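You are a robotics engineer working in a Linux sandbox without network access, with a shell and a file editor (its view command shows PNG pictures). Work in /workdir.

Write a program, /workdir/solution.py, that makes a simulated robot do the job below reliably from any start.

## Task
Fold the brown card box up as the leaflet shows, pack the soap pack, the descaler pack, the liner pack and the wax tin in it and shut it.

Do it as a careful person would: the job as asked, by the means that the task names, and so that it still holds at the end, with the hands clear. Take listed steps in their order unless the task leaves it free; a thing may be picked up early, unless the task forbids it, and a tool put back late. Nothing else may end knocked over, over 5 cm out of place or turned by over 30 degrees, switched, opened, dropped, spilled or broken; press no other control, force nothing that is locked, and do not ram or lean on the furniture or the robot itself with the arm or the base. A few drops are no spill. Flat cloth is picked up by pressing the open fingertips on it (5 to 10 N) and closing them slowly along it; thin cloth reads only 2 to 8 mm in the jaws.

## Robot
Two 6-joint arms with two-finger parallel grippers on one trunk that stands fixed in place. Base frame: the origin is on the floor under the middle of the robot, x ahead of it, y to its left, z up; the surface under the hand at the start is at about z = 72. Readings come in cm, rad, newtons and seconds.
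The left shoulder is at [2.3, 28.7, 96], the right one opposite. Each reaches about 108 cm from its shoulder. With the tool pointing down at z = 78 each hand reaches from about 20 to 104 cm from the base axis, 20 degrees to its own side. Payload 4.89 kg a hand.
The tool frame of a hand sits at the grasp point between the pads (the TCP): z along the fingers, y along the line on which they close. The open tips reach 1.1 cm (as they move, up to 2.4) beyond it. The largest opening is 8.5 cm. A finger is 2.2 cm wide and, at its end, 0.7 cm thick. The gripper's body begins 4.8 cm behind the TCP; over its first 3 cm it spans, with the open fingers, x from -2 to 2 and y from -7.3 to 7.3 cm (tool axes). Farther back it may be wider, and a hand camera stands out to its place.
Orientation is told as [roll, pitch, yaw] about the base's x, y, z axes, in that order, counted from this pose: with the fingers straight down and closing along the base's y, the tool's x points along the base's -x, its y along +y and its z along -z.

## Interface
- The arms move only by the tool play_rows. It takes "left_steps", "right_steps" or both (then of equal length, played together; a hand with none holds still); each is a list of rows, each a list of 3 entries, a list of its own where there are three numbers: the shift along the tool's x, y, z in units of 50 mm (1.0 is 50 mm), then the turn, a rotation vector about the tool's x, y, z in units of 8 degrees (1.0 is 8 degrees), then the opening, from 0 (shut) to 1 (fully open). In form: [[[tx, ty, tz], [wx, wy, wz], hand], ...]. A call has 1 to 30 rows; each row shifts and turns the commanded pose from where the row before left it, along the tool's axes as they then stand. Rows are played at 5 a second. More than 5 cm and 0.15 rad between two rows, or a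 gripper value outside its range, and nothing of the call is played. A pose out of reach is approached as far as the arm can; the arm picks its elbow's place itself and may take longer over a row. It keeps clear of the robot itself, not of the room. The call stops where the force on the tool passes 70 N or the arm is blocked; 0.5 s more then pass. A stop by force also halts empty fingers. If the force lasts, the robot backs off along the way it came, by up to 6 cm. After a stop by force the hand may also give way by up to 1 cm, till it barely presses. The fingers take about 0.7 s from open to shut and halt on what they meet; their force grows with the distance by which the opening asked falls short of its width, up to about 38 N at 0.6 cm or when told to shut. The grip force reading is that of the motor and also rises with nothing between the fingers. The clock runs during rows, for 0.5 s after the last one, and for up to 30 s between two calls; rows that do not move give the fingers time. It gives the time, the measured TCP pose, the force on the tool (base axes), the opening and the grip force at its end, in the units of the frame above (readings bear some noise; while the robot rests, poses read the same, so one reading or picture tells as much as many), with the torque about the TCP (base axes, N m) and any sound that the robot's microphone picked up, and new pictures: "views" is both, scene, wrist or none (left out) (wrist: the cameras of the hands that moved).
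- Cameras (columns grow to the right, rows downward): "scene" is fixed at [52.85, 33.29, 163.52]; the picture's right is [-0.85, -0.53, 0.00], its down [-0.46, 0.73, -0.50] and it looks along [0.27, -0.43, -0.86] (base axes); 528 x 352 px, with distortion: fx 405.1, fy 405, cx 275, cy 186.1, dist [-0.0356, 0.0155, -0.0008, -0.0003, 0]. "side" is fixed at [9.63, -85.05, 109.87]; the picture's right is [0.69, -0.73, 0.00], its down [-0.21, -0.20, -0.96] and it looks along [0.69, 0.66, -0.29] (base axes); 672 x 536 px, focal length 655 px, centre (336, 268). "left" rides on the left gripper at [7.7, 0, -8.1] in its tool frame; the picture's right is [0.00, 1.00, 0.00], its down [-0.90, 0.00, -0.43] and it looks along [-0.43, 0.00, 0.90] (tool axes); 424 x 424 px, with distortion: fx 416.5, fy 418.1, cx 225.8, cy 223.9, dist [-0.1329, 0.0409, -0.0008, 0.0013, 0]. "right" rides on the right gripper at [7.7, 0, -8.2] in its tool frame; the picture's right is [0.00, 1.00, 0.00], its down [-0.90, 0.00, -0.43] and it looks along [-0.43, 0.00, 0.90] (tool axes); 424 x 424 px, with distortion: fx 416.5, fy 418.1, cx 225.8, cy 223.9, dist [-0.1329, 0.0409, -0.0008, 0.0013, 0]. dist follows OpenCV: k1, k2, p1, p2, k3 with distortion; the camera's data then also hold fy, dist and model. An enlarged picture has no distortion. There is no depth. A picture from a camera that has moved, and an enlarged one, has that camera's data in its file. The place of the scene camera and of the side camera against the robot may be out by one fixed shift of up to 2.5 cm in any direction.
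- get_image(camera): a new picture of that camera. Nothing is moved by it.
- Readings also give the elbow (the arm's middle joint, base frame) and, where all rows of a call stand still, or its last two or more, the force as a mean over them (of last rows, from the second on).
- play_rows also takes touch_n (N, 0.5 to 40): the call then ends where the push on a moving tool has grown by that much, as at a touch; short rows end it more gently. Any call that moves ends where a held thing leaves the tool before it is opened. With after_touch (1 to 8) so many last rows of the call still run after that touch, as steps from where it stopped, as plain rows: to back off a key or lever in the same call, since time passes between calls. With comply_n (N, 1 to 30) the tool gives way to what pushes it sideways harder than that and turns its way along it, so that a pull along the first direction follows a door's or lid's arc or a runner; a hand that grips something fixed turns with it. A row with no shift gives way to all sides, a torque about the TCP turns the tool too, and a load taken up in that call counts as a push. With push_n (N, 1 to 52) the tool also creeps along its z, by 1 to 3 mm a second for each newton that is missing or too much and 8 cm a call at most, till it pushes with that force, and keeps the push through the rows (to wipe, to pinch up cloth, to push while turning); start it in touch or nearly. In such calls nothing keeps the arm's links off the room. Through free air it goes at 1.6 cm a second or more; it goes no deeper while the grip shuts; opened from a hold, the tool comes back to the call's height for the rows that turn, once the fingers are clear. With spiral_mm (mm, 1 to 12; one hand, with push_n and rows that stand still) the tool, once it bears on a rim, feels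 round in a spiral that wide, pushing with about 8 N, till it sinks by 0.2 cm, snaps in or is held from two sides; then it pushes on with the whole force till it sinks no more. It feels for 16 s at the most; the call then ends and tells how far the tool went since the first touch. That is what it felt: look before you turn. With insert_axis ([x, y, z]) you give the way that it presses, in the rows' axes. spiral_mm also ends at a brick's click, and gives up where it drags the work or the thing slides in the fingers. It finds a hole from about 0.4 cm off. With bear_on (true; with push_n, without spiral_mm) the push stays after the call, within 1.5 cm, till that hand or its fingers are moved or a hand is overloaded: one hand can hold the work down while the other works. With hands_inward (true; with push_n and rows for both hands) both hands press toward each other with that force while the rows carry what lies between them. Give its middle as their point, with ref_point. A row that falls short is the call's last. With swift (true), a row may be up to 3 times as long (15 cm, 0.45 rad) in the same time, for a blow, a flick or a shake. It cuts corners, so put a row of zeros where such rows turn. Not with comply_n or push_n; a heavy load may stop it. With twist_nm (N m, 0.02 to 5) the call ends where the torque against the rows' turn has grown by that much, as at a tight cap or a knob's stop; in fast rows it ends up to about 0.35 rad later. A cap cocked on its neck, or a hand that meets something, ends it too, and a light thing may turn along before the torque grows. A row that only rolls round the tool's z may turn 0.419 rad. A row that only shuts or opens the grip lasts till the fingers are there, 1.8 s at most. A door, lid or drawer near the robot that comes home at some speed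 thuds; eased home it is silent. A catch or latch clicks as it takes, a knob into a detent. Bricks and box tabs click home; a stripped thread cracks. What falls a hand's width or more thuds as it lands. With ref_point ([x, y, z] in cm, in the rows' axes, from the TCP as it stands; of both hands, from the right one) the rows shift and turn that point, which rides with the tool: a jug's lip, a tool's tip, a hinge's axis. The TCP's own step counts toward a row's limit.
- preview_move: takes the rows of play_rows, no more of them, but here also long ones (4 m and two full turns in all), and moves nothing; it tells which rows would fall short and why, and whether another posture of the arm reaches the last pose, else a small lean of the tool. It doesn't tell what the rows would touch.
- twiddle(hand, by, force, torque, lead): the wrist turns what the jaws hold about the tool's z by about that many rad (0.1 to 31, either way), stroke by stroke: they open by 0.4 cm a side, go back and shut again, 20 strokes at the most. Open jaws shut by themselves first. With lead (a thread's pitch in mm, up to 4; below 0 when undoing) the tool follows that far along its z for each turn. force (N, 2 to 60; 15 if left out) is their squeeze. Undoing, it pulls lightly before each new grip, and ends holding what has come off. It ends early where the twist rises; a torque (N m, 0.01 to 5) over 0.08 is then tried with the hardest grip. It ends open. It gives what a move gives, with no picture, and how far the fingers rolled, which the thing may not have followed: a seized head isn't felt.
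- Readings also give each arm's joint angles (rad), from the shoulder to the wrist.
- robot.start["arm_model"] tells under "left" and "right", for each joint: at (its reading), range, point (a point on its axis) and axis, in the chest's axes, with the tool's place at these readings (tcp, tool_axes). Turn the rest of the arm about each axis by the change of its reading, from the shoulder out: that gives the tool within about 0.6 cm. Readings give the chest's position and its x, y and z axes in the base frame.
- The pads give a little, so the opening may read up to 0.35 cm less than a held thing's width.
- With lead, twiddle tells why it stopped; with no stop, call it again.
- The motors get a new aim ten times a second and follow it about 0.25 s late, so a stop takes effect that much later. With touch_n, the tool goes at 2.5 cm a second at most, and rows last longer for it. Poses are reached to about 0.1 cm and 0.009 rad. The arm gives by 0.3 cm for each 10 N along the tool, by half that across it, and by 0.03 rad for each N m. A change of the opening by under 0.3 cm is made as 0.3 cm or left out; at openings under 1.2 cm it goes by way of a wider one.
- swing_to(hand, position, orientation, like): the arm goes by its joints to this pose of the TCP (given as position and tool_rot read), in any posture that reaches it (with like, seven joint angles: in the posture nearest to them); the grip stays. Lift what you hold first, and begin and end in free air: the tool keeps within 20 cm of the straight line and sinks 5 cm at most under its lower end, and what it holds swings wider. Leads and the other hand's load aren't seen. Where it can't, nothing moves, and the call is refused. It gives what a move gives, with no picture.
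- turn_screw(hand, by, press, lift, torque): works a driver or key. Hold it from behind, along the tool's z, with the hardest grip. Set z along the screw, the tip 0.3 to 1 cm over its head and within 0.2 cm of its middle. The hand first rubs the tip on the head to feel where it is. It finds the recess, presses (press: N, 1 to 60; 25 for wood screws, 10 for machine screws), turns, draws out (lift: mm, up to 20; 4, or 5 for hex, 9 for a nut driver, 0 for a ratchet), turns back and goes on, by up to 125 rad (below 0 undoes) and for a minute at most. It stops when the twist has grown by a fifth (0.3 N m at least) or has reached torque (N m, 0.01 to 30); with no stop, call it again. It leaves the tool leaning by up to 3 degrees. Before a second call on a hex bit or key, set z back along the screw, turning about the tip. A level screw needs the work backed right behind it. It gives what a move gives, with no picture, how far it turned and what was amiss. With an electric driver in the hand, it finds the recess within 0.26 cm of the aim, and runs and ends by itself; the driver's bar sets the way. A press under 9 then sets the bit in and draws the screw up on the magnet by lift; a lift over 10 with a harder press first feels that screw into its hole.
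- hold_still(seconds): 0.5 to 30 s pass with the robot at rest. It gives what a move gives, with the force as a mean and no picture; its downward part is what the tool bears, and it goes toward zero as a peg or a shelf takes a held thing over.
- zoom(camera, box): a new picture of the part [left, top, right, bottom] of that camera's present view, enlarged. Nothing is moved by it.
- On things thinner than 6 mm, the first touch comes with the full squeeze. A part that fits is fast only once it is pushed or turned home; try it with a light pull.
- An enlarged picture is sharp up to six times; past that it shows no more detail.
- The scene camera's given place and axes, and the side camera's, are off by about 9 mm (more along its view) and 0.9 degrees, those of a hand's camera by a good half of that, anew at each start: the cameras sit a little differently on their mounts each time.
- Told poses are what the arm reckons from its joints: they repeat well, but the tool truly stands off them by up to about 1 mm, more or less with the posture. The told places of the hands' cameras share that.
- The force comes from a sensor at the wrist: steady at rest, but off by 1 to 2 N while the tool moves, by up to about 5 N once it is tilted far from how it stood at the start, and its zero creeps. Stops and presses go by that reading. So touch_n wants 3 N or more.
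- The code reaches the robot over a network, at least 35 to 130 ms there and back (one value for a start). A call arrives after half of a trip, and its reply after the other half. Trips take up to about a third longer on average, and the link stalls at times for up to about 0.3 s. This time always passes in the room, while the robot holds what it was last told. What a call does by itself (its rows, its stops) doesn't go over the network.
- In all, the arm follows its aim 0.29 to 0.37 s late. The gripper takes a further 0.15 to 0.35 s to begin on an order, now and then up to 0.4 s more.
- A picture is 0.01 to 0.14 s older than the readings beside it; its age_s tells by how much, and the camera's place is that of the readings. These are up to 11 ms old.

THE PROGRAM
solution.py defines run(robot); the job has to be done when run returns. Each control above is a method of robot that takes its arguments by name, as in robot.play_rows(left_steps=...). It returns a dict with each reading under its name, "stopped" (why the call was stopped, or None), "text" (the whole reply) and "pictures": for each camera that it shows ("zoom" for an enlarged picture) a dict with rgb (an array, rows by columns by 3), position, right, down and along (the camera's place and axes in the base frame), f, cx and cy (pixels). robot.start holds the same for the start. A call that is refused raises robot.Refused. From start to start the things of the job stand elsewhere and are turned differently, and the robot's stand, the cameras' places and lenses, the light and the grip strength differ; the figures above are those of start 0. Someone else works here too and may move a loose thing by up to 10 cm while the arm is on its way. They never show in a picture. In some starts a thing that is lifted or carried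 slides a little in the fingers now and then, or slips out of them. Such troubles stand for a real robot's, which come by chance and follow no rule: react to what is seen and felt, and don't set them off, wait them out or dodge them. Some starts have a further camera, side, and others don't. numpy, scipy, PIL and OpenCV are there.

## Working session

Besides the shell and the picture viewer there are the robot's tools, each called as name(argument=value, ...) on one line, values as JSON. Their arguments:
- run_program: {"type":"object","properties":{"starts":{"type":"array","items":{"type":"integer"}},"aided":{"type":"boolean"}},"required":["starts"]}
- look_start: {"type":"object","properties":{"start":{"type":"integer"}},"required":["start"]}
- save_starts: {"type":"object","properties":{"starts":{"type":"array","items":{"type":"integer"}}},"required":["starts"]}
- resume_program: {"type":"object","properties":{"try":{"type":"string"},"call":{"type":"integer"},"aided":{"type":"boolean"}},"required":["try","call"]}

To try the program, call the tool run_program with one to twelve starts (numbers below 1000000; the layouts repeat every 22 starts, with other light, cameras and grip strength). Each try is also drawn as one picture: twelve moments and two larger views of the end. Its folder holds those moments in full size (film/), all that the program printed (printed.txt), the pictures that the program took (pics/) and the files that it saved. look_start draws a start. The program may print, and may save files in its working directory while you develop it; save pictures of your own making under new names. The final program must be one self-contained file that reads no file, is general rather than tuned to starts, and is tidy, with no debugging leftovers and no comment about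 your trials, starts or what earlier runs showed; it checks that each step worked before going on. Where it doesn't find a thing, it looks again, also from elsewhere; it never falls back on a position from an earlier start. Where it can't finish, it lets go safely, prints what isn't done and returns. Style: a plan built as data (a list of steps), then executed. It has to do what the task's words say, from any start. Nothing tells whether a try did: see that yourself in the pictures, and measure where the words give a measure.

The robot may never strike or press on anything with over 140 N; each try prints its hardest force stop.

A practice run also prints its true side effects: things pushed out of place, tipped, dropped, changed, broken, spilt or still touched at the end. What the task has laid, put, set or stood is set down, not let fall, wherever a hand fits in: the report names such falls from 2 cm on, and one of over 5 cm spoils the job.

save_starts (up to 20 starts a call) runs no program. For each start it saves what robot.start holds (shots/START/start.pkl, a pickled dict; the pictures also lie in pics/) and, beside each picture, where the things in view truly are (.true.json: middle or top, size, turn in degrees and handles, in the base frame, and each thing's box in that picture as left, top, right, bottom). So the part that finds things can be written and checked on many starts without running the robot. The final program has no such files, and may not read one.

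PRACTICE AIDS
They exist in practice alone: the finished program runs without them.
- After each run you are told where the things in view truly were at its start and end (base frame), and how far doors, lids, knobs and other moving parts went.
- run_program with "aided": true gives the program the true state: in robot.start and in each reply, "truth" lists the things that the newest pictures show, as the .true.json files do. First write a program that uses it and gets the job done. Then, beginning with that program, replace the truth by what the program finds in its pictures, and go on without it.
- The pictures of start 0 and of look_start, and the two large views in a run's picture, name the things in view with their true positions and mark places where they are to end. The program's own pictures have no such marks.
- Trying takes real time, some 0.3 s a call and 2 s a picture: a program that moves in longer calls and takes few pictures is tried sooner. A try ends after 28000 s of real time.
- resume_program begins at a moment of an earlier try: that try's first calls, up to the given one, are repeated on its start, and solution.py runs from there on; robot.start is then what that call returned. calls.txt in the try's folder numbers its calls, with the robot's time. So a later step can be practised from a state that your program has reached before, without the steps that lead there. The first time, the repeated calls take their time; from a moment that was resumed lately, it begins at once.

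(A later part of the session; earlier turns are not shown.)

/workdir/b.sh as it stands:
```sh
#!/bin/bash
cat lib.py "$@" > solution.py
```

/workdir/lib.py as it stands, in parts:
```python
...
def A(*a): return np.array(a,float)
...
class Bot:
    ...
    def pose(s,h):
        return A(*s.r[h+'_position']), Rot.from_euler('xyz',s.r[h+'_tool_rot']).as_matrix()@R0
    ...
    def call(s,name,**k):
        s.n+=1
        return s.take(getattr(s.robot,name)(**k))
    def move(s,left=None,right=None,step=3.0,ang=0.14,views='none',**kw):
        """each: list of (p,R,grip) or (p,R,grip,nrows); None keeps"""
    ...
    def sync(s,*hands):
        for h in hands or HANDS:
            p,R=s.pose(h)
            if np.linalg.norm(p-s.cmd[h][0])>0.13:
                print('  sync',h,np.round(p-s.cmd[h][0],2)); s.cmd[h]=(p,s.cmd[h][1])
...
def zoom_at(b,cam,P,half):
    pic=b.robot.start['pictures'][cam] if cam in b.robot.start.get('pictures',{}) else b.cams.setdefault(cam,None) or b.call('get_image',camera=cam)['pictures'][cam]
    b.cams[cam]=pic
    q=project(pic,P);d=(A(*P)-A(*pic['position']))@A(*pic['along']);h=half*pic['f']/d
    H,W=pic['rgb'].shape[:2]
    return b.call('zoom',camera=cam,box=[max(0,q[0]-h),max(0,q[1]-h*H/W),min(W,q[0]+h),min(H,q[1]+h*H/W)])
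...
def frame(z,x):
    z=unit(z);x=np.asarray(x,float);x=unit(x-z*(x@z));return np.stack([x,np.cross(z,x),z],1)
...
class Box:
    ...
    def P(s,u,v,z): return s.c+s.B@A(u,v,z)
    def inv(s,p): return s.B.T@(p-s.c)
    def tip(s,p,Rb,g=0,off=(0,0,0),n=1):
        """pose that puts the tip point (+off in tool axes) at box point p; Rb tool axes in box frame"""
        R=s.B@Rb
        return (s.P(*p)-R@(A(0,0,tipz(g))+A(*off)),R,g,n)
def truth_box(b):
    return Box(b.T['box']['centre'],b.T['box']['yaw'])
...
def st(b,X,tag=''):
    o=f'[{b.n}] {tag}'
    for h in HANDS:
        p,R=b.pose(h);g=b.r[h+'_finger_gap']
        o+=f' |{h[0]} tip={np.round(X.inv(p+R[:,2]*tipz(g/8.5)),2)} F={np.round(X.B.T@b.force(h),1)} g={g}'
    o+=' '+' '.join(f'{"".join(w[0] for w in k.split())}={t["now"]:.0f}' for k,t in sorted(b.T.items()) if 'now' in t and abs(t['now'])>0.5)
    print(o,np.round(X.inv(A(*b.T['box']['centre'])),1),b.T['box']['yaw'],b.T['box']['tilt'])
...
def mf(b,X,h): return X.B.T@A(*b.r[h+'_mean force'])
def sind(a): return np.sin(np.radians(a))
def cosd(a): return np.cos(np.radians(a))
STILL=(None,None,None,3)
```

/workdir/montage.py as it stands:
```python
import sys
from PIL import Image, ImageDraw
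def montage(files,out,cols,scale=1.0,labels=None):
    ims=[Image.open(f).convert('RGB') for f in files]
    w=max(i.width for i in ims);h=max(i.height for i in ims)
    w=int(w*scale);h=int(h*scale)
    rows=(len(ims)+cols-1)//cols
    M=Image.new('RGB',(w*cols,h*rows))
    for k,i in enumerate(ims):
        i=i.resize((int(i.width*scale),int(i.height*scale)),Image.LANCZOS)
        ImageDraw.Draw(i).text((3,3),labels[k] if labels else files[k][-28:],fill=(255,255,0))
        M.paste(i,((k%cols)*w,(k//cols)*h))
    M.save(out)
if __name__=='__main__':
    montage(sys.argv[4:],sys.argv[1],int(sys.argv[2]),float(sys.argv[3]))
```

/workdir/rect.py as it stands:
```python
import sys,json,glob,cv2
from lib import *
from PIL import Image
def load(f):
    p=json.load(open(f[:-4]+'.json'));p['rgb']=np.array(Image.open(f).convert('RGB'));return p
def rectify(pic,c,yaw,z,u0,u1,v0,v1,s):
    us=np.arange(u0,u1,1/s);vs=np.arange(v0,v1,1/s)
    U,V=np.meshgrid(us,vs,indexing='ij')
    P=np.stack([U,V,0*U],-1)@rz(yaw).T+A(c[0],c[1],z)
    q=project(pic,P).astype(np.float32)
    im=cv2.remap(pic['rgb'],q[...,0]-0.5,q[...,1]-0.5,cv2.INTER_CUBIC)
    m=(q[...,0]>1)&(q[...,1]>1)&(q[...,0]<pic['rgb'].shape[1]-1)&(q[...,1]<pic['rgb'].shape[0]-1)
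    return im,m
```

```bash
cd /workdir; ls runs/012_start5; sed -n '3,22p' runs/012_start5/log.txt | sed 's/left//' | cut -c1-260 | sed 's/l cmd.*| //'
```

```text
calls.txt
film
film.png
log.txt
pics
printed.txt
solution.py
3 t=8.6 r cmd=[59.8  -5.23 76.4 ] e=[-0.06  0.05  0.12] re=[-0.002  0.001  0.003] F=[0.1, -0.1, 0.7] []
4 t=11.0 r cmd=[60.54 -3.36 75.4 ] e=[ 0.05 -0.02  0.06] re=[-0.002  0.001  0.003] F=[-0.3, 0.0, 0.0] []
5 t=13.0 r cmd=[60.74 -3.42 74.25] e=[-0.02  0.01  0.11] re=[-0.002  0.001  0.003] F=[-0.4, -0.4, 1.2] []
6 t=15.1 r cmd=[61.45 -3.62 74.25] e=[-0.15  0.07  0.13] re=[-0.001  0.005  0.003] F=[-6.4, 1.2, 2.9] []
7 t=16.7 r cmd=[61.53 -3.64 74.25] e=[-0.19  0.06  0.13] re=[0.002 0.007 0.003] F=[-7.7, 3.1, 2.9] []
8 t=19.8 r cmd=[61.63 -3.67 75.4 ] e=[0.08 0.04 0.09] re=[-0.002  0.001  0.003] F=[-0.3, -0.1, -0.2] []
9 t=21.8 r cmd=[60.26 -3.28 75.4 ] e=[0.03 0.01 0.11] re=[-0.002  0.001  0.003] F=[0.4, -0.1, -0.1] []
10 t=23.4 r cmd=[60.54 -3.36 75.4 ] e=[0.05 0.01 0.13] re=[-0.002  0.001  0.003] F=[-0.2, 0.2, 0.2] []
11 t=25.5 r cmd=[60.74 -3.42 74.25] e=[-0.02 -0.02  0.13] re=[-0.002  0.001  0.003] F=[-1.8, -0.5, 4.5] []
12 t=27.9 r cmd=[61.55 -3.65 74.25] e=[-0.2   0.03  0.12] re=[-0.001  0.003  0.003] F=[-6.5, 0.6, 5.3] []
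13 t=29.6 r cmd=[61.8  -3.72 74.25] e=[-0.43  0.1   0.13] re=[0.001 0.009 0.003] F=[-11.5, 1.8, 6.8] []
14 t=32.8 r cmd=[61.9  -3.75 75.4 ] e=[-0.36  0.05 -0.23] re=[0.001 0.01  0.003] F=[-8.7, 2.9, -2.7] []
15 t=34.9 r cmd=[60.26 -3.28 75.4 ] e=[-0.04 -0.03 -0.04] re=[-0.002  0.001  0.003] F=[0.3, 0.4, 0.1] []
16 t=36.5 r cmd=[60.54 -3.36 75.4 ] e=[-0.01 -0.01 -0.03] re=[-0.002  0.001  0.003] F=[-0.4, -0.1, -0.2] []
17 t=38.4 r cmd=[60.74 -3.42 74.25] e=[-0.08  0.01  0.12] re=[-0.002  0.001  0.003] F=[-2.1, -0.2, 4.9] []
18 t=40.8 r cmd=[61.64 -3.67 74.25] e=[-0.16  0.04  0.14] re=[-0.001  0.002  0.003] F=[-5.0, 1.7, 4.8] []
19 t=42.5 r cmd=[62.02 -3.78 74.25] e=[-0.5   0.14  0.15] re=[-0.001  0.013  0.003] F=[-14.9, 2.6, 7.3] []
20 t=45.6 r cmd=[62.12 -3.81 75.4 ] e=[-0.42  0.1  -0.21] re=[0.001 0.012 0.003] F=[-9.6, 2.9, -2.1] []
21 t=47.8 r cmd=[60.26 -3.28 75.4 ] e=[-0.03  0.01  0.03] re=[-0.002  0.001  0.003] F=[0.4, 0.2, -0.4] []
22 t=49.3 r cmd=[60.54 -3.36 75.4 ] e=[-0.04 -0.06 -0.04] re=[-0.002  0.001  0.003] F=[-0.1, -0.3, -0.1] []
```

```bash
cd /workdir; cat > e1.py <<'E'
def run(robot):
    b=Bot(robot);X=truth_box(b)
    RL=frame([0,np.sin(.6),-np.cos(.6)],[0,-1,0])
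    RR=frame([0,0,-1],[0,1,0])
    p0=b.pose('right')[0]
    b.call('play_rows',right_steps=[[[0.0004,0.004,0.014],[0,0,0],1]]*30);print(b.pose('right')[0]-p0)
    b.call('play_rows',right_steps=[[[-0.0004,-0.004,-0.014],[0,0,0],1]]*30);print(b.pose('right')[0]-p0)
    b.move(left=X.tip((-3,-5,12),RL),right=X.tip((15.5,3,12),RR))
    b.move(left=X.tip((-3,-5,1.5),RL),right=X.tip((15.5,0,2),RR));b.sync()
    b.move(left=X.tip((-3,-5,-0.5),RL),step=0.2)
    off=(0,-.65,0);v=0
    def rep(t):
        print(t,np.round(X.inv(b.pose('right')[0]+b.pose('right')[1]@A(0,-.65,2.4)),2),np.round(mf(b,X,'right'),1),[b.T[k]['now'] for k in('right side','right front ear')],np.round(X.inv(A(*b.T['box']['centre'])),1),b.T['box']['tilt'])
    b.move(right=[X.tip((14,v,-.15),RR,0,off),X.tip((12.6,v,-.15),RR,0,off,n=5),STILL],step=0.4);rep('in')
    L=4.9;d=.9
    for a in [5,10,15,20,25,30,35,40]:
        b.move(right=[X.tip((8.6+L*cosd(a)-d*(1-a/100),v,.05+L*sind(a)),RR,0,off),STILL],step=0.15,views='wrist');rep(a)
    zoom_at(b,'side',X.P(10,0,2),12)
    for u,z in [(11.3,2.5),(10.5,2.5),(9.5,2.5),(8.7,3.5)]:
        b.move(right=[X.tip((u,v,z),RR,0,off),STILL],step=0.3,views='wrist');rep('push')
    zoom_at(b,'side',X.P(10,0,2),12)
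    b.move(right=[X.tip((14,v,3),RR,0,off),STILL],step=0.6,views='wrist');rep('away')
    zoom_at(b,'side',X.P(10,0,2),12)
    b.move(right=[(None,None,None,25)],views='wrist');rep('wait')
    for a in [105,120,135,160]:
        b.move(right=[X.tip((14,v,1.5),RR,0,off),X.tip((11,v,1.5),RR,0,off),X.tip((8.75,v,3.5),RR,0,off)]+[X.tip((8.6+3.5*cosd(c)+.15*sind(c),v,.15+3.5*sind(c)-.15*cosd(c)),RR,0,off) for c in np.linspace(90,a,5)]+[STILL],step=0.6,views='wrist');rep(f'over {a}')
        b.move(right=[X.tip((8.75,v,4.5),RR,0,off),X.tip((14,v,4.5),RR,0,off),STILL],step=0.6,views='wrist');rep('away')
        b.move(right=[(None,None,None,25)],views='wrist');rep('wait')
    zoom_at(b,'side',X.P(10,0,2),12)
E
./b.sh e1.py
```

```text
(no output)
```

run_program(starts=[5], aided=true)

```text
start 5: the program ran to its end; ended at 123 s after 36 calls; force stops 0; side effects: refill box is still touched; picture: runs/013_start5/film.png
truly, at the start (base frame, cm): brown card box middle [74.7, -9.5, 72.1], turned 164.0 degrees; soap pack middle [77.5, 20.5, 73.0], turned -8.0 degrees; brown card box inside top [74.7, -9.6, 72.3], turned 164.0 degrees; descaler pack middle [76.7, 40.3, 72.9], turned 112.0 degrees; liner pack middle [92.8, 26.4, 73.0], turned -61.0 degrees; wax tin middle [63.1, 17.7, 72.9], turned -90.0 degrees; brown card box right side middle [64.0, -6.5, 72.1], turned to 0.0 degrees (shut 90.0, open 0.0); brown card box right back ear middle [61.1, -16.9, 72.1], turned to 0.0 degrees (shut 90.0, open 0.0); brown card box right front ear middle [67.0, 4.1, 72.1], turned to -0.0 degrees (shut 90.0, open 0.0); lift rod middle [73.5, 54.7, 82.8], turned -90.0 degrees; brown card box back wall middle [71.8, -20.0, 72.1], turned to -0.0 degrees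 (shut 90.0, open 0.0); brown card box right lid wing middle [59.2, -27.5, 72.1], turned to 0.0 degrees (shut 90.0, open 0.0); yellow tray middle [54.6, 57.0, 73.4], turned -90.0 degrees; brown card box front wall middle [77.7, 1.0, 72.1], turned to -0.0 degrees (shut 90.0, open 0.0); brown card box wall top middle [78.4, 3.7, 72.1], turned to -0.0 degrees (shut 90.0, open 0.0); brown card box lid middle [69.0, -29.9, 72.1], turned to 0.0 degrees (shut 90.0, open 0.0)
truly, at the end (base frame, cm): brown card box middle [75.1, -9.6, 72.1], turned 165.0 degrees; soap pack middle [77.5, 20.5, 73.0], turned -8.0 degrees; brown card box inside top [75.0, -9.7, 72.3], turned 165.0 degrees; descaler pack middle [76.7, 40.3, 72.9], turned 112.0 degrees; liner pack middle [92.8, 26.4, 73.0], turned -61.0 degrees; wax tin middle [63.1, 17.7, 72.9], turned -90.0 degrees; brown card box front wall middle [78.0, 0.9, 72.1], turned to 0.0 degrees (shut 90.0, open 0.0); brown card box right side middle [64.4, -6.7, 72.1], turned to -0.0 degrees (shut 90.0, open 0.0); brown card box wall top middle [78.7, 3.6, 72.2], turned to -0.0 degrees (shut 90.0, open 0.0); brown card box left front ear middle [88.7, -1.9, 72.2], turned to 0.0 degrees (shut 90.0, open 0.0); brown card box left side middle [85.8, -12.5, 72.2], turned to 0.0 degrees (shut 90.0, open 0.0); brown card box inner wall middle [79.4, 6.2, 72.2], turned to -0.0 degrees (shut 90.0, open 0.0); brown card box right front ear middle [67.3, 3.9, 72.2], turned to 0.0 degrees (shut 90.0, open 0.0); brown card box right back ear middle [61.5, -17.1, 72.2], turned to 0.0 degrees (shut 90.0, open 0.0); brown card box back wall middle [72.2, -20.1, 72.1], turned to 0.0 degrees (shut 90.0, open 0.0); brown card box left back ear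 middle [82.9, -22.9, 72.2], turned to 0.0 degrees (shut 90.0, open 0.0)
truly, parts that move: brown card box right side turns from 90 (shut) to 0 (open) degrees: 0 at the start, 0 to 10.3 on the way, -0 at the end; brown card box right back ear turns from 90 (shut) to 0 (open) degrees: 0 at the start, 0 to 0 on the way, 0 at the end; brown card box right front ear turns from 90 (shut) to 0 (open) degrees: -0 at the start, -0 to -0 on the way, 0 at the end; brown card box back wall turns from 90 (shut) to 0 (open) degrees: -0 at the start, -0 to -0 on the way, 0 at the end; brown card box right lid wing turns from 90 (shut) to 0 (open) degrees: 0 at the start, 0 to 0 on the way, 0 at the end; brown card box front wall turns from 90 (shut) to 0 (open) degrees: -0 at the start, -0 to -0 on the way, 0 at the end; brown card box wall top turns from 90 (shut) to 0 (open) degrees: -0 at the start, -0 to -0 on the way, -0 at the end; brown card box lid turns from 90 (shut) to 0 (open) degrees: 0 at the start, 0 to 0 on the way, 0 at the end
[-0.02  0.61 -2.05]
[ 0.   -0.02  0.  ]
in [13.04 -0.01 -0.02] [11.5  2.6  4. ] [-0.0, 0.0] [-0.3 -0.1  0.1] 0
5 [12.99  0.06  0.46] [ 8.   2.  -1.4] [5.5, 0.0] [-0.4 -0.   0.1] 0
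10 [12.92  0.04  0.86] [ 7.1  1.8 -2.6] [10.3, 0.0] [-0.4 -0.   0.1] 0
15 [12.6  -0.02  1.44] [ 0.8  0.2 -0.6] [-0.0, 0.0] [-0.4 -0.   0.1] 0
20 [12.5  -0.04  1.87] [ 0.1  0.1 -0.7] [-0.0, 0.0] [-0.4 -0.   0.1] 0
25 [12.38  0.02  2.27] [ 0.4  0.2 -0.7] [-0.0, 0.0] [-0.4 -0.   0.1] 0
30 [12.27 -0.03  2.66] [ 0.5  0.3 -0.7] [-0.0, 0.0] [-0.4 -0.   0.1] 0
35 [12.07 -0.06  2.97] [ 0.3  0.  -0.4] [-0.0, 0.0] [-0.4 -0.   0.1] 0
40 [11.84  0.03  3.34] [ 0.2 -0.1 -0.3] [-0.0, 0.0] [-0.4 -0.   0.1] 0
push [11.34 -0.04  2.67] [ 0.3 -0.3  0.1] [-0.0, 0.0] [-0.4 -0.   0.1] 0
push [10.58 -0.02  2.63] [ 0.5 -0.   0. ] [-0.0, 0.0] [-0.4 -0.   0.1] 0
push [9.55 0.01 2.7 ] [ 0.2  0.1 -0.2] [-0.0, 0.0] [-0.4 -0.   0.1] 0
push [8.76 0.01 3.69] [ 0.4  0.  -0.6] [-0.0, 0.0] [-0.4 -0.   0.1] 0
away [14.06 -0.01  3.11] [-0.2  0.1  0. ] [-0.0, 0.0] [-0.4 -0.   0.1] 0
wait [14.06 -0.01  3.11] [-0.4  0.1  0.1] [-0.0, 0.0] [-0.4 -0.   0.1] 0
over 105 [ 7.87 -0.04  3.67] [ 0.2  0.1 -0.4] [-0.0, 0.0] [-0.4 -0.   0.1] 0
away [13.97 -0.06  4.62] [-0.3 -0.1 -0.2] [-0.0, 0.0] [-0.4 -0.   0.1] 0
wait [13.97 -0.06  4.62] [-0.3 -0.2 -0.2] [-0.0, 0.0] [-0.4 -0.   0.1] 0
over 120 [ 6.95 -0.02  3.33] [0.1 0.2 0. ] [-0.0, 0.0] [-0.4 -0.   0.1] 0
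away [13.97 -0.01  4.57] [-0.4 -0.2 -0.2] [-0.0, 0.0] [-0.4 -0.   0.1] 0
wait [13.97 -0.01  4.57] [-0.4 -0.2 -0.2] [-0.0, 0.0] [-0.4 -0.   0.1] 0
over 135 [ 6.23 -0.04  2.76] [ 0.3  0.1 -0.1] [-0.0, 0.0] [-0.4 -0.   0.1] 0
away [13.93 -0.05  4.5 ] [-0.4 -0.1 -0.2] [-0.0, 0.0] [-0.4 -0.   0.1] 0
wait [13.93 -0.05  4.5 ] [-0.4 -0.1 -0.1] [-0.0, 0.0] [-0.4 -0.   0.1] 0
over 160 [ 5.32 -0.07  1.45] [-0.1 -0.1 -0. ] [-0.0, 0.0] [-0.4 -0.   0.1] 0
away [13.87 -0.    4.5 ] [-0.2  0.2 -0.3] [-0.0, 0.0] [-0.4 -0.   0.1] 0
wait [13.88 -0.    4.49] [-0.3  0.2 -0.2] [-0.0, 0.0] [-0.4 -0.   0.1] 0
```

```bash
cd /workdir; cat > e1.py <<'E'
def run(robot):
    b=Bot(robot);X=truth_box(b)
    RL=frame([0,np.sin(.6),-np.cos(.6)],[0,-1,0])
    RR=frame([0,0,-1],[0,1,0])
    b.move(left=X.tip((-3,-4,12),RL),right=X.tip((15.5,3,12),RR))
    b.move(left=X.tip((-3,-4,1.5),RL),right=X.tip((15.5,0,2),RR));b.sync()
    b.move(left=X.tip((-3,-4,-0.8),RL),step=0.2)
    off=(0,-.65,0);v=-2
    def rep(t):
        F=mf(b,X,'right');a=b.T['right side']['now'];N=F[0]*cosd(a)+F[2]*sind(a);T=F[0]*sind(a)-F[2]*cosd(a)
        print(t,np.round(X.inv(b.pose('right')[0]+b.pose('right')[1]@A(0,-.65,2.4)),2),np.round(F,1),f'N={N:.1f} T={T:.1f}',[b.T[k]['now'] for k in('right side','right front ear')],np.round(X.inv(A(*b.T['box']['centre'])),1),b.T['box']['tilt'])
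        return N,a
    b.move(right=[X.tip((14,v,-.15),RR,0,off),X.tip((12.2,v,-.15),RR,0,off,n=5),STILL],step=0.4);rep('in')
    L=3.6
    for a in [5,10,15,20,25,30,35,40,45,50]:
        b.move(right=[X.tip((8.4+(L+.2)*cosd(a),v,.1+(L+.7)*sind(a)),RR,0,off),STILL],step=0.15,views='wrist');N,an=rep(a)
        if an<2: return
        L+=(N-15)/25
    zoom_at(b,'side',X.P(10,0,2),12)
    b.move(right=[X.tip((14,v,4),RR,0,off),STILL],step=0.6,views='wrist');rep('away')
    b.move(right=[(None,None,None,25)],views='wrist');rep('wait')
    zoom_at(b,'side',X.P(10,0,2),12)
    R2=frame([-.5,0,-.866],[0,1,0])
    b.move(right=[X.tip((15,v,.8),R2,0,off)])
    for u in [13,12,11,10]:
        b.move(right=[X.tip((u,v,.8),R2,0,off),STILL],step=0.3,views='wrist');rep('push')
    b.move(right=[X.tip((9.8,v,2.5),RR,0,off),STILL],step=0.3,views='wrist');rep('push')
    b.move(right=[X.tip((8.7,v,3.5),RR,0,off),STILL],step=0.3,views='wrist');rep('push')
    zoom_at(b,'side',X.P(10,0,2),12)
    b.move(right=[X.tip((14,v,3),RR,0,off),STILL],step=0.6,views='wrist');rep('away')
    b.move(right=[(None,None,None,25)],views='wrist');rep('wait')
    for a in [105,120,135,160]:
        b.move(right=[X.tip((14,v,1.5),RR,0,off),X.tip((11,v,1.5),RR,0,off),X.tip((8.75,v,3.5),RR,0,off)]+[X.tip((8.4+3.5*cosd(c)+.15*sind(c),v,.15+3.5*sind(c)-.15*cosd(c)),RR,0,off) for c in np.linspace(90,a,5)]+[STILL],step=0.6,views='wrist');rep(f'over {a}')
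        b.move(right=[X.tip((8.75,v,4.5),RR,0,off),X.tip((14,v,4.5),RR,0,off),STILL],step=0.6,views='wrist');rep('away')
        b.move(right=[(None,None,None,25)],views='wrist');rep('wait')
    zoom_at(b,'side',X.P(10,0,2),12)
E
./b.sh e1.py
```

```text
(no output)
```

run_program(starts=[5], aided=true)

```text
start 5: the program ran to its end; ended at 131 s after 41 calls; force stops 0; side effects: refill box is still touched; picture: runs/014_start5/film.png
truly, at the start (base frame, cm): brown card box middle [74.7, -9.5, 72.1], turned 164.0 degrees; soap pack middle [77.5, 20.5, 73.0], turned -8.0 degrees; brown card box inside top [74.7, -9.6, 72.3], turned 164.0 degrees; descaler pack middle [76.7, 40.3, 72.9], turned 112.0 degrees; liner pack middle [92.8, 26.4, 73.0], turned -61.0 degrees; wax tin middle [63.1, 17.7, 72.9], turned -90.0 degrees; brown card box right side middle [64.0, -6.5, 72.1], turned to 0.0 degrees (shut 90.0, open 0.0); brown card box right back ear middle [61.1, -16.9, 72.1], turned to 0.0 degrees (shut 90.0, open 0.0); brown card box right front ear middle [67.0, 4.1, 72.1], turned to -0.0 degrees (shut 90.0, open 0.0); lift rod middle [73.5, 54.7, 82.8], turned -90.0 degrees; brown card box back wall middle [71.8, -20.0, 72.1], turned to -0.0 degrees (shut 90.0, open 0.0); brown card box right lid wing middle [59.2, -27.5, 72.1], turned to 0.0 degrees (shut 90.0, open 0.0); yellow tray middle [54.6, 57.0, 73.4], turned -90.0 degrees; brown card box front wall middle [77.7, 1.0, 72.1], turned to -0.0 degrees (shut 90.0, open 0.0); brown card box wall top middle [78.4, 3.7, 72.1], turned to -0.0 degrees (shut 90.0, open 0.0); brown card box lid middle [69.0, -29.9, 72.1], turned to 0.0 degrees (shut 90.0, open 0.0)
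truly, at the end (base frame, cm): brown card box middle [75.9, -9.7, 72.1], turned 165.0 degrees; soap pack middle [77.5, 20.5, 73.0], turned -8.0 degrees; brown card box inside top [75.9, -9.9, 72.3], turned 165.0 degrees; descaler pack middle [76.7, 40.3, 72.9], turned 112.0 degrees; liner pack middle [92.8, 26.4, 73.0], turned -61.0 degrees; wax tin middle [63.1, 17.7, 72.9], turned -90.0 degrees; brown card box front wall middle [78.7, 0.8, 72.1], turned to 0.0 degrees (shut 90.0, open 0.0); brown card box right side middle [66.9, -7.4, 74.5], turned to 75.0 degrees (shut 90.0, open 0.0); brown card box wall top middle [79.4, 3.5, 72.2], turned to -0.0 degrees (shut 90.0, open 0.0); brown card box left side middle [86.7, -12.5, 72.2], turned to 0.0 degrees (shut 90.0, open 0.0); brown card box left front ear middle [89.4, -1.9, 72.2], turned to 0.0 degrees (shut 90.0, open 0.0); brown card box inner wall middle [80.1, 6.2, 72.2], turned to -0.0 degrees (shut 90.0, open 0.0); brown card box right front ear middle [69.6, 3.3, 74.5], turned to -2.9 degrees (shut 90.0, open 0.0); brown card box right back ear middle [64.0, -17.8, 74.5], turned to -2.9 degrees (shut 90.0, open 0.0); brown card box back wall middle [73.1, -20.2, 72.2], turned to 0.0 degrees (shut 90.0, open 0.0); brown card box left back ear middle [83.9, -23.0, 72.2], turned to 0.0 degrees (shut 90.0, open 0.0)
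truly, parts that move: brown card box right side turns from 90 (shut) to 0 (open) degrees: 0 at the start, 0 to 142.2 on the way, 75 at the end; brown card box right back ear turns from 90 (shut) to 0 (open) degrees: 0 at the start, -16.1 to 0 on the way, -2.9 at the end; brown card box right front ear turns from 90 (shut) to 0 (open) degrees: -0 at the start, -16.1 to -0 on the way, -2.9 at the end; brown card box back wall turns from 90 (shut) to 0 (open) degrees: -0 at the start, -0 to -0 on the way, 0 at the end; brown card box right lid wing turns from 90 (shut) to 0 (open) degrees: 0 at the start, 0 to 0 on the way, 0 at the end; brown card box front wall turns from 90 (shut) to 0 (open) degrees: -0 at the start, -0 to -0 on the way, 0 at the end; brown card box wall top turns from 90 (shut) to 0 (open) degrees: -0 at the start, -0 to -0 on the way, -0 at the end; brown card box lid turns from 90 (shut) to 0 (open) degrees: 0 at the start, 0 to 0 on the way, 0 at the end
 -1.96  1.47] [15.1  1.7 -0.4] N=14.2 T=5.1 [18.2, 0.0] [-0.7 -0.1  0.1] 0
25 [12.29 -1.95  1.84] [15.5  2.5  1.1] N=14.7 T=5.0 [22.8, 0.0] [-0.7 -0.1  0.1] 0
30 [12.1  -1.97  2.17] [15.3  3.2  2.4] N=14.7 T=4.9 [27.2, 0.0] [-0.7 -0.1  0.1] 0
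35 [11.89 -1.99  2.56] [14.2  3.   2.9] N=13.6 T=5.2 [32.4, 0.0] [-0.7 -0.1  0.1] 0
40 [11.67 -1.98  2.88] [14.4  3.3  4.7] N=14.3 T=4.9 [36.9, 0.0] [-0.7 -0.1  0.1] 0
45 [11.37 -2.    3.18] [13.9  3.7  6. ] N=14.3 T=4.8 [42.0, 0.0] [-0.7 -0.1  0.1] 0
50 [11.09 -1.99  3.47] [14.2  4.3  8. ] N=15.6 T=4.8 [46.4, 0.0] [-0.7 -0.1  0.1] 0
away [14.03 -1.98  4.01] [-0.2  0.   0. ] N=-0.2 T=-0.1 [21.0, 0.0] [-0.7 -0.1  0.1] 0
wait [14.03 -1.98  4.01] [-0.3 -0.1  0.1] N=-0.2 T=-0.2 [21.0, 0.0] [-0.7 -0.1  0.1] 0
push [13.03 -2.02  0.88] [ 0.4  0.5 -1. ] N=-0.0 T=1.1 [21.0, 0.0] [-0.7 -0.1  0.1] 0
push [12.57 -2.08  1.06] [16.4  2.1  4. ] N=16.7 T=2.6 [22.7, 0.0] [-0.7 -0.1  0.1] 0
push [11.82 -2.09  1.3 ] [25.8  4.1  9.7] N=27.3 T=3.7 [28.4, 0.0] [-1.3 -0.2  0.1] 0
push [10.14 -2.04  0.87] [ 5.6  0.4 -1. ] N=3.3 T=4.6 [44.4, 0.0] [-1.4 -0.2  0.1] 0
push [ 9.87 -1.99  2.45] [ 3.5 -0.4 -2.1] N=-0.7 T=4.0 [68.7, 0.0] [-1.4 -0.2  0.1] 0
push [ 8.75 -1.97  3.48] [ 3.3  0.1 -1.7] N=-1.2 T=3.5 [82.4, 0.0] [-1.3 -0.2  0.1] 0
away [13.91 -2.01  3.06] [-0.2 -0.3  0. ] N=-0.2 T=-0.2 [41.3, 0.0] [-1.3 -0.2  0.1] 0
wait [13.91 -2.02  3.05] [-0.4 -0.4  0. ] N=-0.3 T=-0.3 [41.3, 0.0] [-1.3 -0.2  0.1] 0
over 105 [ 7.56 -2.04  3.6 ] [3.6 0.8 0. ] N=-0.4 T=3.6 [97.1, 0.0] [-1.3 -0.2  0.1] 0
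away [13.91 -2.04  4.45] [-0.7 -0.1 -0.3] N=-0.7 T=-0.3 [49.6, 0.0] [-1.3 -0.2  0.1] 0
wait [13.91 -2.04  4.45] [-0.6 -0.2 -0.2] N=-0.5 T=-0.3 [49.6, 0.0] [-1.3 -0.2  0.1] 0
over 120 [ 6.69 -2.04  3.42] [ 3.  -0.2  1.9] N=0.9 T=3.5 [108.6, 0.0] [-1.3 -0.2  0.1] 0
away [13.8  -2.07  4.49] [-0.5  0.1 -0.5] N=-0.7 T=-0.2 [56.3, 0.0] [-1.3 -0.2  0.1] 0
wait [13.8  -2.07  4.49] [-0.6  0.1 -0.4] N=-0.7 T=-0.3 [56.3, 0.0] [-1.3 -0.2  0.1] 0
over 135 [ 5.88 -2.06  2.87] [ 2.4 -0.6  3.6] N=1.7 T=3.9 [122.8, 0.0] [-1.2 -0.1  0.1] 0
away [13.82 -2.04  4.43] [-0.4  0.2 -0.1] N=-0.3 T=-0.3 [64.5, 0.0] [-1.2 -0.1  0.1] 0
wait [13.82 -2.04  4.43] [-0.6  0.2 -0.2] N=-0.4 T=-0.5 [64.5, 0.0] [-1.2 -0.1  0.1] 0
over 160 [ 4.99 -2.05  1.94] [ 7.1  0.9 12.5] N=2.1 T=14.2 [142.2, -16.1] [-1.2 -0.1  0.1] 0
away [13.77 -2.02  4.37] [-0.4 -0.1 -0.2] N=-0.3 T=-0.4 [75.0, -2.9] [-1.2 -0.1  0.1] 0
wait [13.76 -2.02  4.38] [-0.5 -0.  -0.2] N=-0.3 T=-0.5 [75.0, -2.9] [-1.2 -0.1  0.1] 0
```

```bash
cd /workdir; head -5 runs/014_start5/printed.txt;  python3 montage.py v/a.png 2 0.8 runs/014_start5/pics/*zoom.png
```

```text
in [12.76 -2.02 -0.03] [15.8  1.1  4.2] N=15.8 T=-4.2 [-0.0, 0.0] [-0.6 -0.2  0.1] 0
5 [12.74 -2.    0.38] [13.6  1.2 -1.1] N=13.5 T=2.2 [4.9, 0.0] [-0.6 -0.2  0.1] 0
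10 [12.66 -1.99  0.7 ] [13.9  1.8 -1.1] N=13.5 T=3.1 [8.7, 0.0] [-0.6 -0.1  0.1] 0
15 [12.55 -1.98  1.06] [15.   1.4 -1.1] N=14.3 T=4.4 [13.0, 0.0] [-0.7 -0.1  0.1] 0
20 [12.45 -1.96  1.47] [15.1  1.7 -0.4] N=14.2 T=5.1 [18.2, 0.0] [-0.7 -0.1  0.1] 0
```

View /workdir/v/a.png

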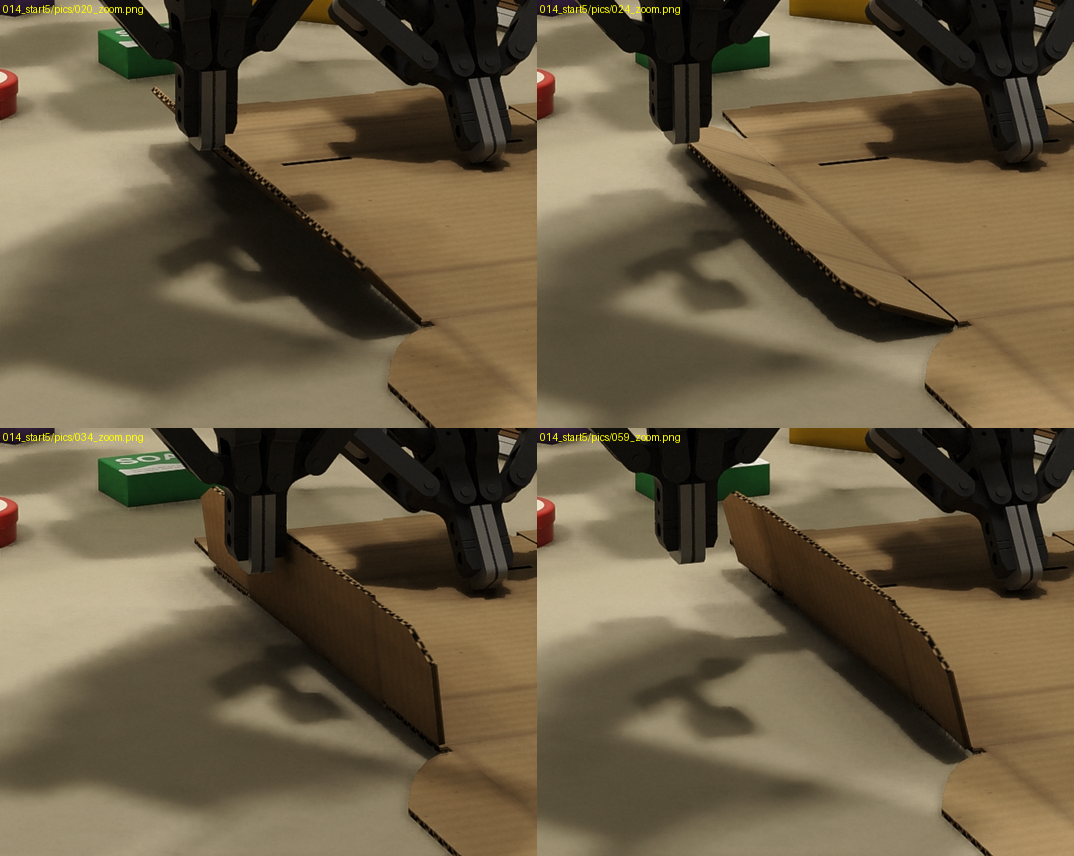

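```bash
cd /workdir
python3 - <<'E'
from rect import *
from montage import montage
outs=[]
for i in range(22):
    p=load(f'shots/{i}/pics/000_scene.png');s=2.6
    im,m=rectify(p,(0,0),180,72,-130,-25,-65,85,s);im=(255*(im/255.)**.7).astype(np.uint8)*m[...,None].astype(np.uint8)
    for x in range(40,130,20):
        for y in range(-80,61,20): cv2.circle(im,(int((65-y)*s),int((130-x)*s)),2,(255,0,0) if (y==0 or x==60) else (0,0,255),-1)
    Image.fromarray(im).save(f'v/t{i}.png');outs.append(f'v/t{i}.png')
montage(outs,'v/a.png',5,1,[str(i) for i in range(22)])
E
```

```text
(no output)
```

View /workdir/v/a.png

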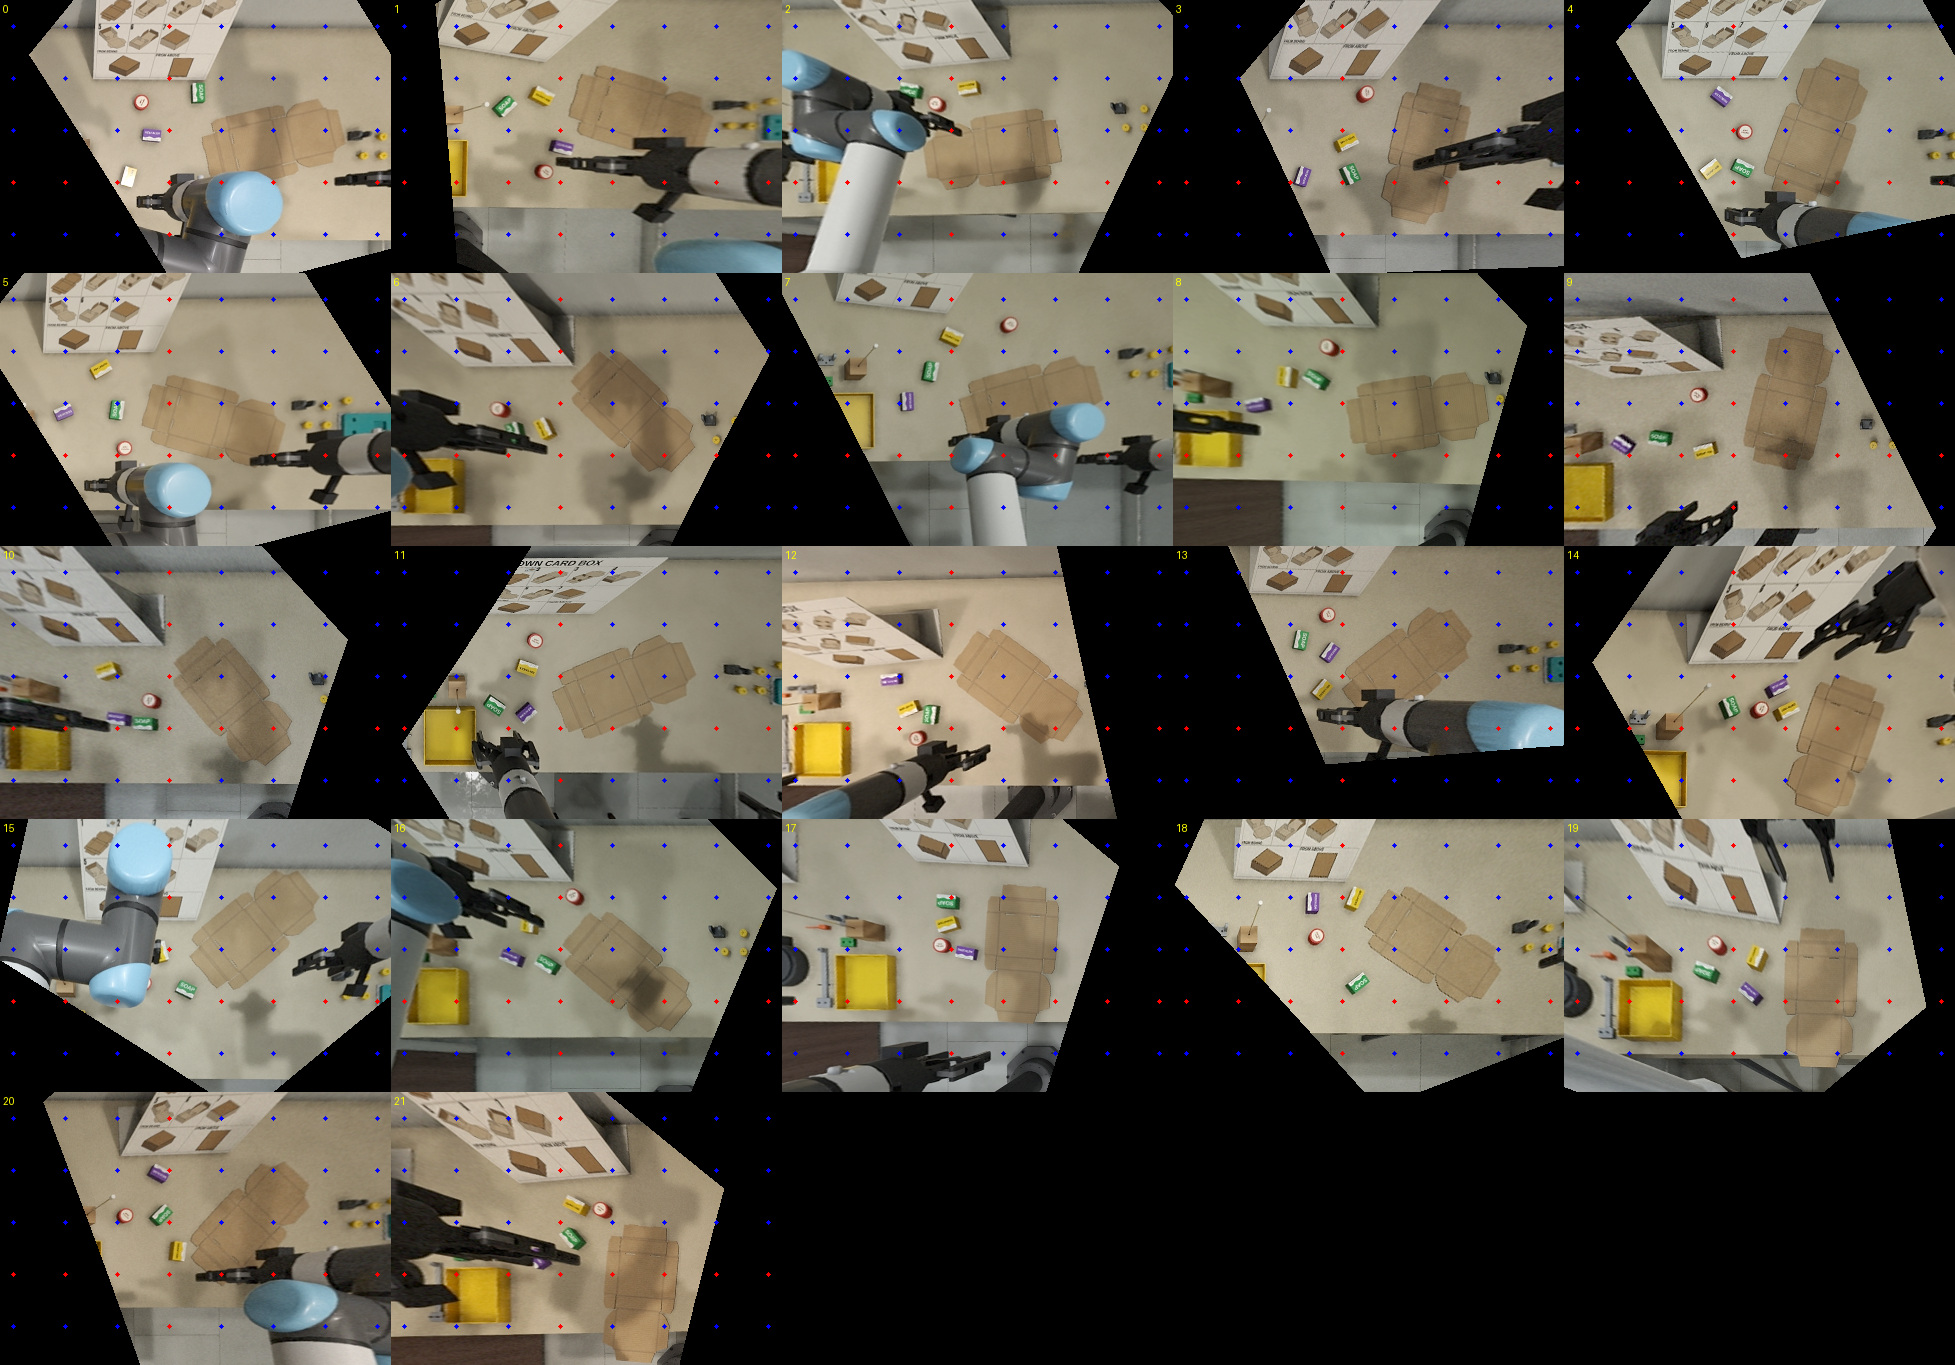

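```bash
cd /workdir; cat > e1.py <<'E'
def run(robot):
    b=Bot(robot);X=truth_box(b)
    RR=frame([0,0,-1],[1,0,0])
    b.move(right=X.tip((0,4,3),RR,1));b.sync()
    b.move(right=[X.tip((0,4,0.05),RR,1),STILL],step=.3);st(b,X,'press')
    X2=Box((X.c[0]-4,X.c[1]),X.yaw+6)
    b.move(right=[X2.tip((0,4,0.05),RR,1),STILL],step=.5,views='wrist');st(b,X2,'drag')
    X2=Box((62,-10),180)
    b.move(right=[X2.tip((0,4,0.05),RR,1),STILL],step=1,views='wrist');st(b,X2,'drag')
    b.move(right=[X2.tip((0,4,10),RR,1)],views='wrist');st(b,X2,'up')
E
./b.sh e1.py
```

```text
(no output)
```

run_program(starts=[5], aided=true)

```text
start 5: the program ran to its end; ended at 14 s after 5 calls; force stops 0; side effects: none; picture: runs/015_start5/film.png
truly, at the start (base frame, cm): brown card box middle [74.7, -9.5, 72.1], turned 164.0 degrees; soap pack middle [77.5, 20.5, 73.0], turned -8.0 degrees; brown card box inside top [74.7, -9.6, 72.3], turned 164.0 degrees; descaler pack middle [76.7, 40.3, 72.9], turned 112.0 degrees; liner pack middle [92.8, 26.4, 73.0], turned -61.0 degrees; wax tin middle [63.1, 17.7, 72.9], turned -90.0 degrees; brown card box right side middle [64.0, -6.5, 72.1], turned to 0.0 degrees (shut 90.0, open 0.0); brown card box right back ear middle [61.1, -16.9, 72.1], turned to 0.0 degrees (shut 90.0, open 0.0); brown card box right front ear middle [67.0, 4.1, 72.1], turned to -0.0 degrees (shut 90.0, open 0.0); lift rod middle [73.5, 54.7, 82.8], turned -90.0 degrees; brown card box back wall middle [71.8, -20.0, 72.1], turned to -0.0 degrees (shut 90.0, open 0.0); brown card box right lid wing middle [59.2, -27.5, 72.1], turned to 0.0 degrees (shut 90.0, open 0.0); yellow tray middle [54.6, 57.0, 73.4], turned -90.0 degrees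; brown card box front wall middle [77.7, 1.0, 72.1], turned to -0.0 degrees (shut 90.0, open 0.0); brown card box wall top middle [78.4, 3.7, 72.1], turned to -0.0 degrees (shut 90.0, open 0.0); brown card box lid middle [69.0, -29.9, 72.1], turned to 0.0 degrees (shut 90.0, open 0.0)
truly, at the end (base frame, cm): brown card box middle [66.2, -9.5, 72.1], turned 171.0 degrees; soap pack middle [77.5, 20.5, 73.0], turned -8.0 degrees; brown card box inside top [66.1, -9.6, 72.3], turned 171.0 degrees; descaler pack middle [76.7, 40.3, 72.9], turned 112.0 degrees; liner pack middle [92.8, 26.4, 73.0], turned -61.0 degrees; wax tin middle [63.1, 17.7, 72.9], turned -90.0 degrees; brown card box back wall middle [64.4, -20.2, 72.1], turned to -0.0 degrees (shut 90.0, open 0.0); brown card box right side middle [55.2, -7.7, 72.2], turned to 0.0 degrees (shut 90.0, open 0.0); brown card box right back ear middle [53.5, -18.4, 72.2], turned to 0.0 degrees (shut 90.0, open 0.0); brown card box left side middle [77.1, -11.2, 72.2], turned to 0.0 degrees (shut 90.0, open 0.0); brown card box left back ear middle [75.4, -21.9, 72.2], turned to 0.0 degrees (shut 90.0, open 0.0); brown card box front wall middle [67.9, 1.3, 72.2], turned to 0.0 degrees (shut 90.0, open 0.0); brown card box lid middle [62.8, -30.4, 72.1], turned to 0.0 degrees (shut 90.0, open 0.0); brown card box right lid wing middle [52.8, -29.2, 72.2], turned to 0.0 degrees (shut 90.0, open 0.0); brown card box right front ear middle [56.9, 3.1, 72.2], turned to 0.0 degrees (shut 90.0, open 0.0); brown card box wall top middle [68.3, 4.0, 72.2], turned to 0.0 degrees (shut 90.0, open 0.0)
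truly, parts that move: brown card box right side turns from 90 (shut) to 0 (open) degrees: 0 at the start, 0 to 0 on the way, 0 at the end; brown card box right back ear turns from 90 (shut) to 0 (open) degrees: 0 at the start, 0 to 0 on the way, 0 at the end; brown card box right front ear turns from 90 (shut) to 0 (open) degrees: -0 at the start, -0 to -0 on the way, 0 at the end; brown card box back wall turns from 90 (shut) to 0 (open) degrees: -0 at the start, -0 to -0 on the way, -0 at the end; brown card box right lid wing turns from 90 (shut) to 0 (open) degrees: 0 at the start, 0 to 0 on the way, 0 at the end; brown card box front wall turns from 90 (shut) to 0 (open) degrees: -0 at the start, -0 to -0 on the way, 0 at the end; brown card box wall top turns from 90 (shut) to 0 (open) degrees: -0 at the start, -0 to -0 on the way, 0 at the end; brown card box lid turns from 90 (shut) to 0 (open) degrees: 0 at the start, 0 to 0 on the way, 0 at the end
[2] press |l tip=[ 35.55 -34.08  28.77] F=[-0.4 -0.3 -0.1] g=8.53 |r tip=[-0.03  3.97  0.26] F=[1.2 0.9 5.5] g=8.55  [0.  0.  0.1] 164.0 0
[3] drag |l tip=[ 27.84 -38.3   28.77] F=[-0.2 -0.4  0.1] g=8.53 |r tip=[-0.04  3.99  0.26] F=[-2.5 -0.3  4.6] g=8.53  [-1.2 -0.3  0.1] 167.0 0
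[4] drag |l tip=[ 12.07 -43.05  28.77] F=[-0.2 -0.3  0. ] g=8.53 |r tip=[-0.08  4.01  0.25] F=[-2.4  0.3  4.4] g=8.53  [-4.2 -0.5  0.1] 171.0 0
[5] up |l tip=[ 12.07 -43.05  28.76] F=[-0.4 -0.3 -0.1] g=8.53 |r tip=[0.04 4.05 9.96] F=[-0.   0.1 -0.3] g=8.53  [-4.2 -0.5  0.1] 171.0 0
```

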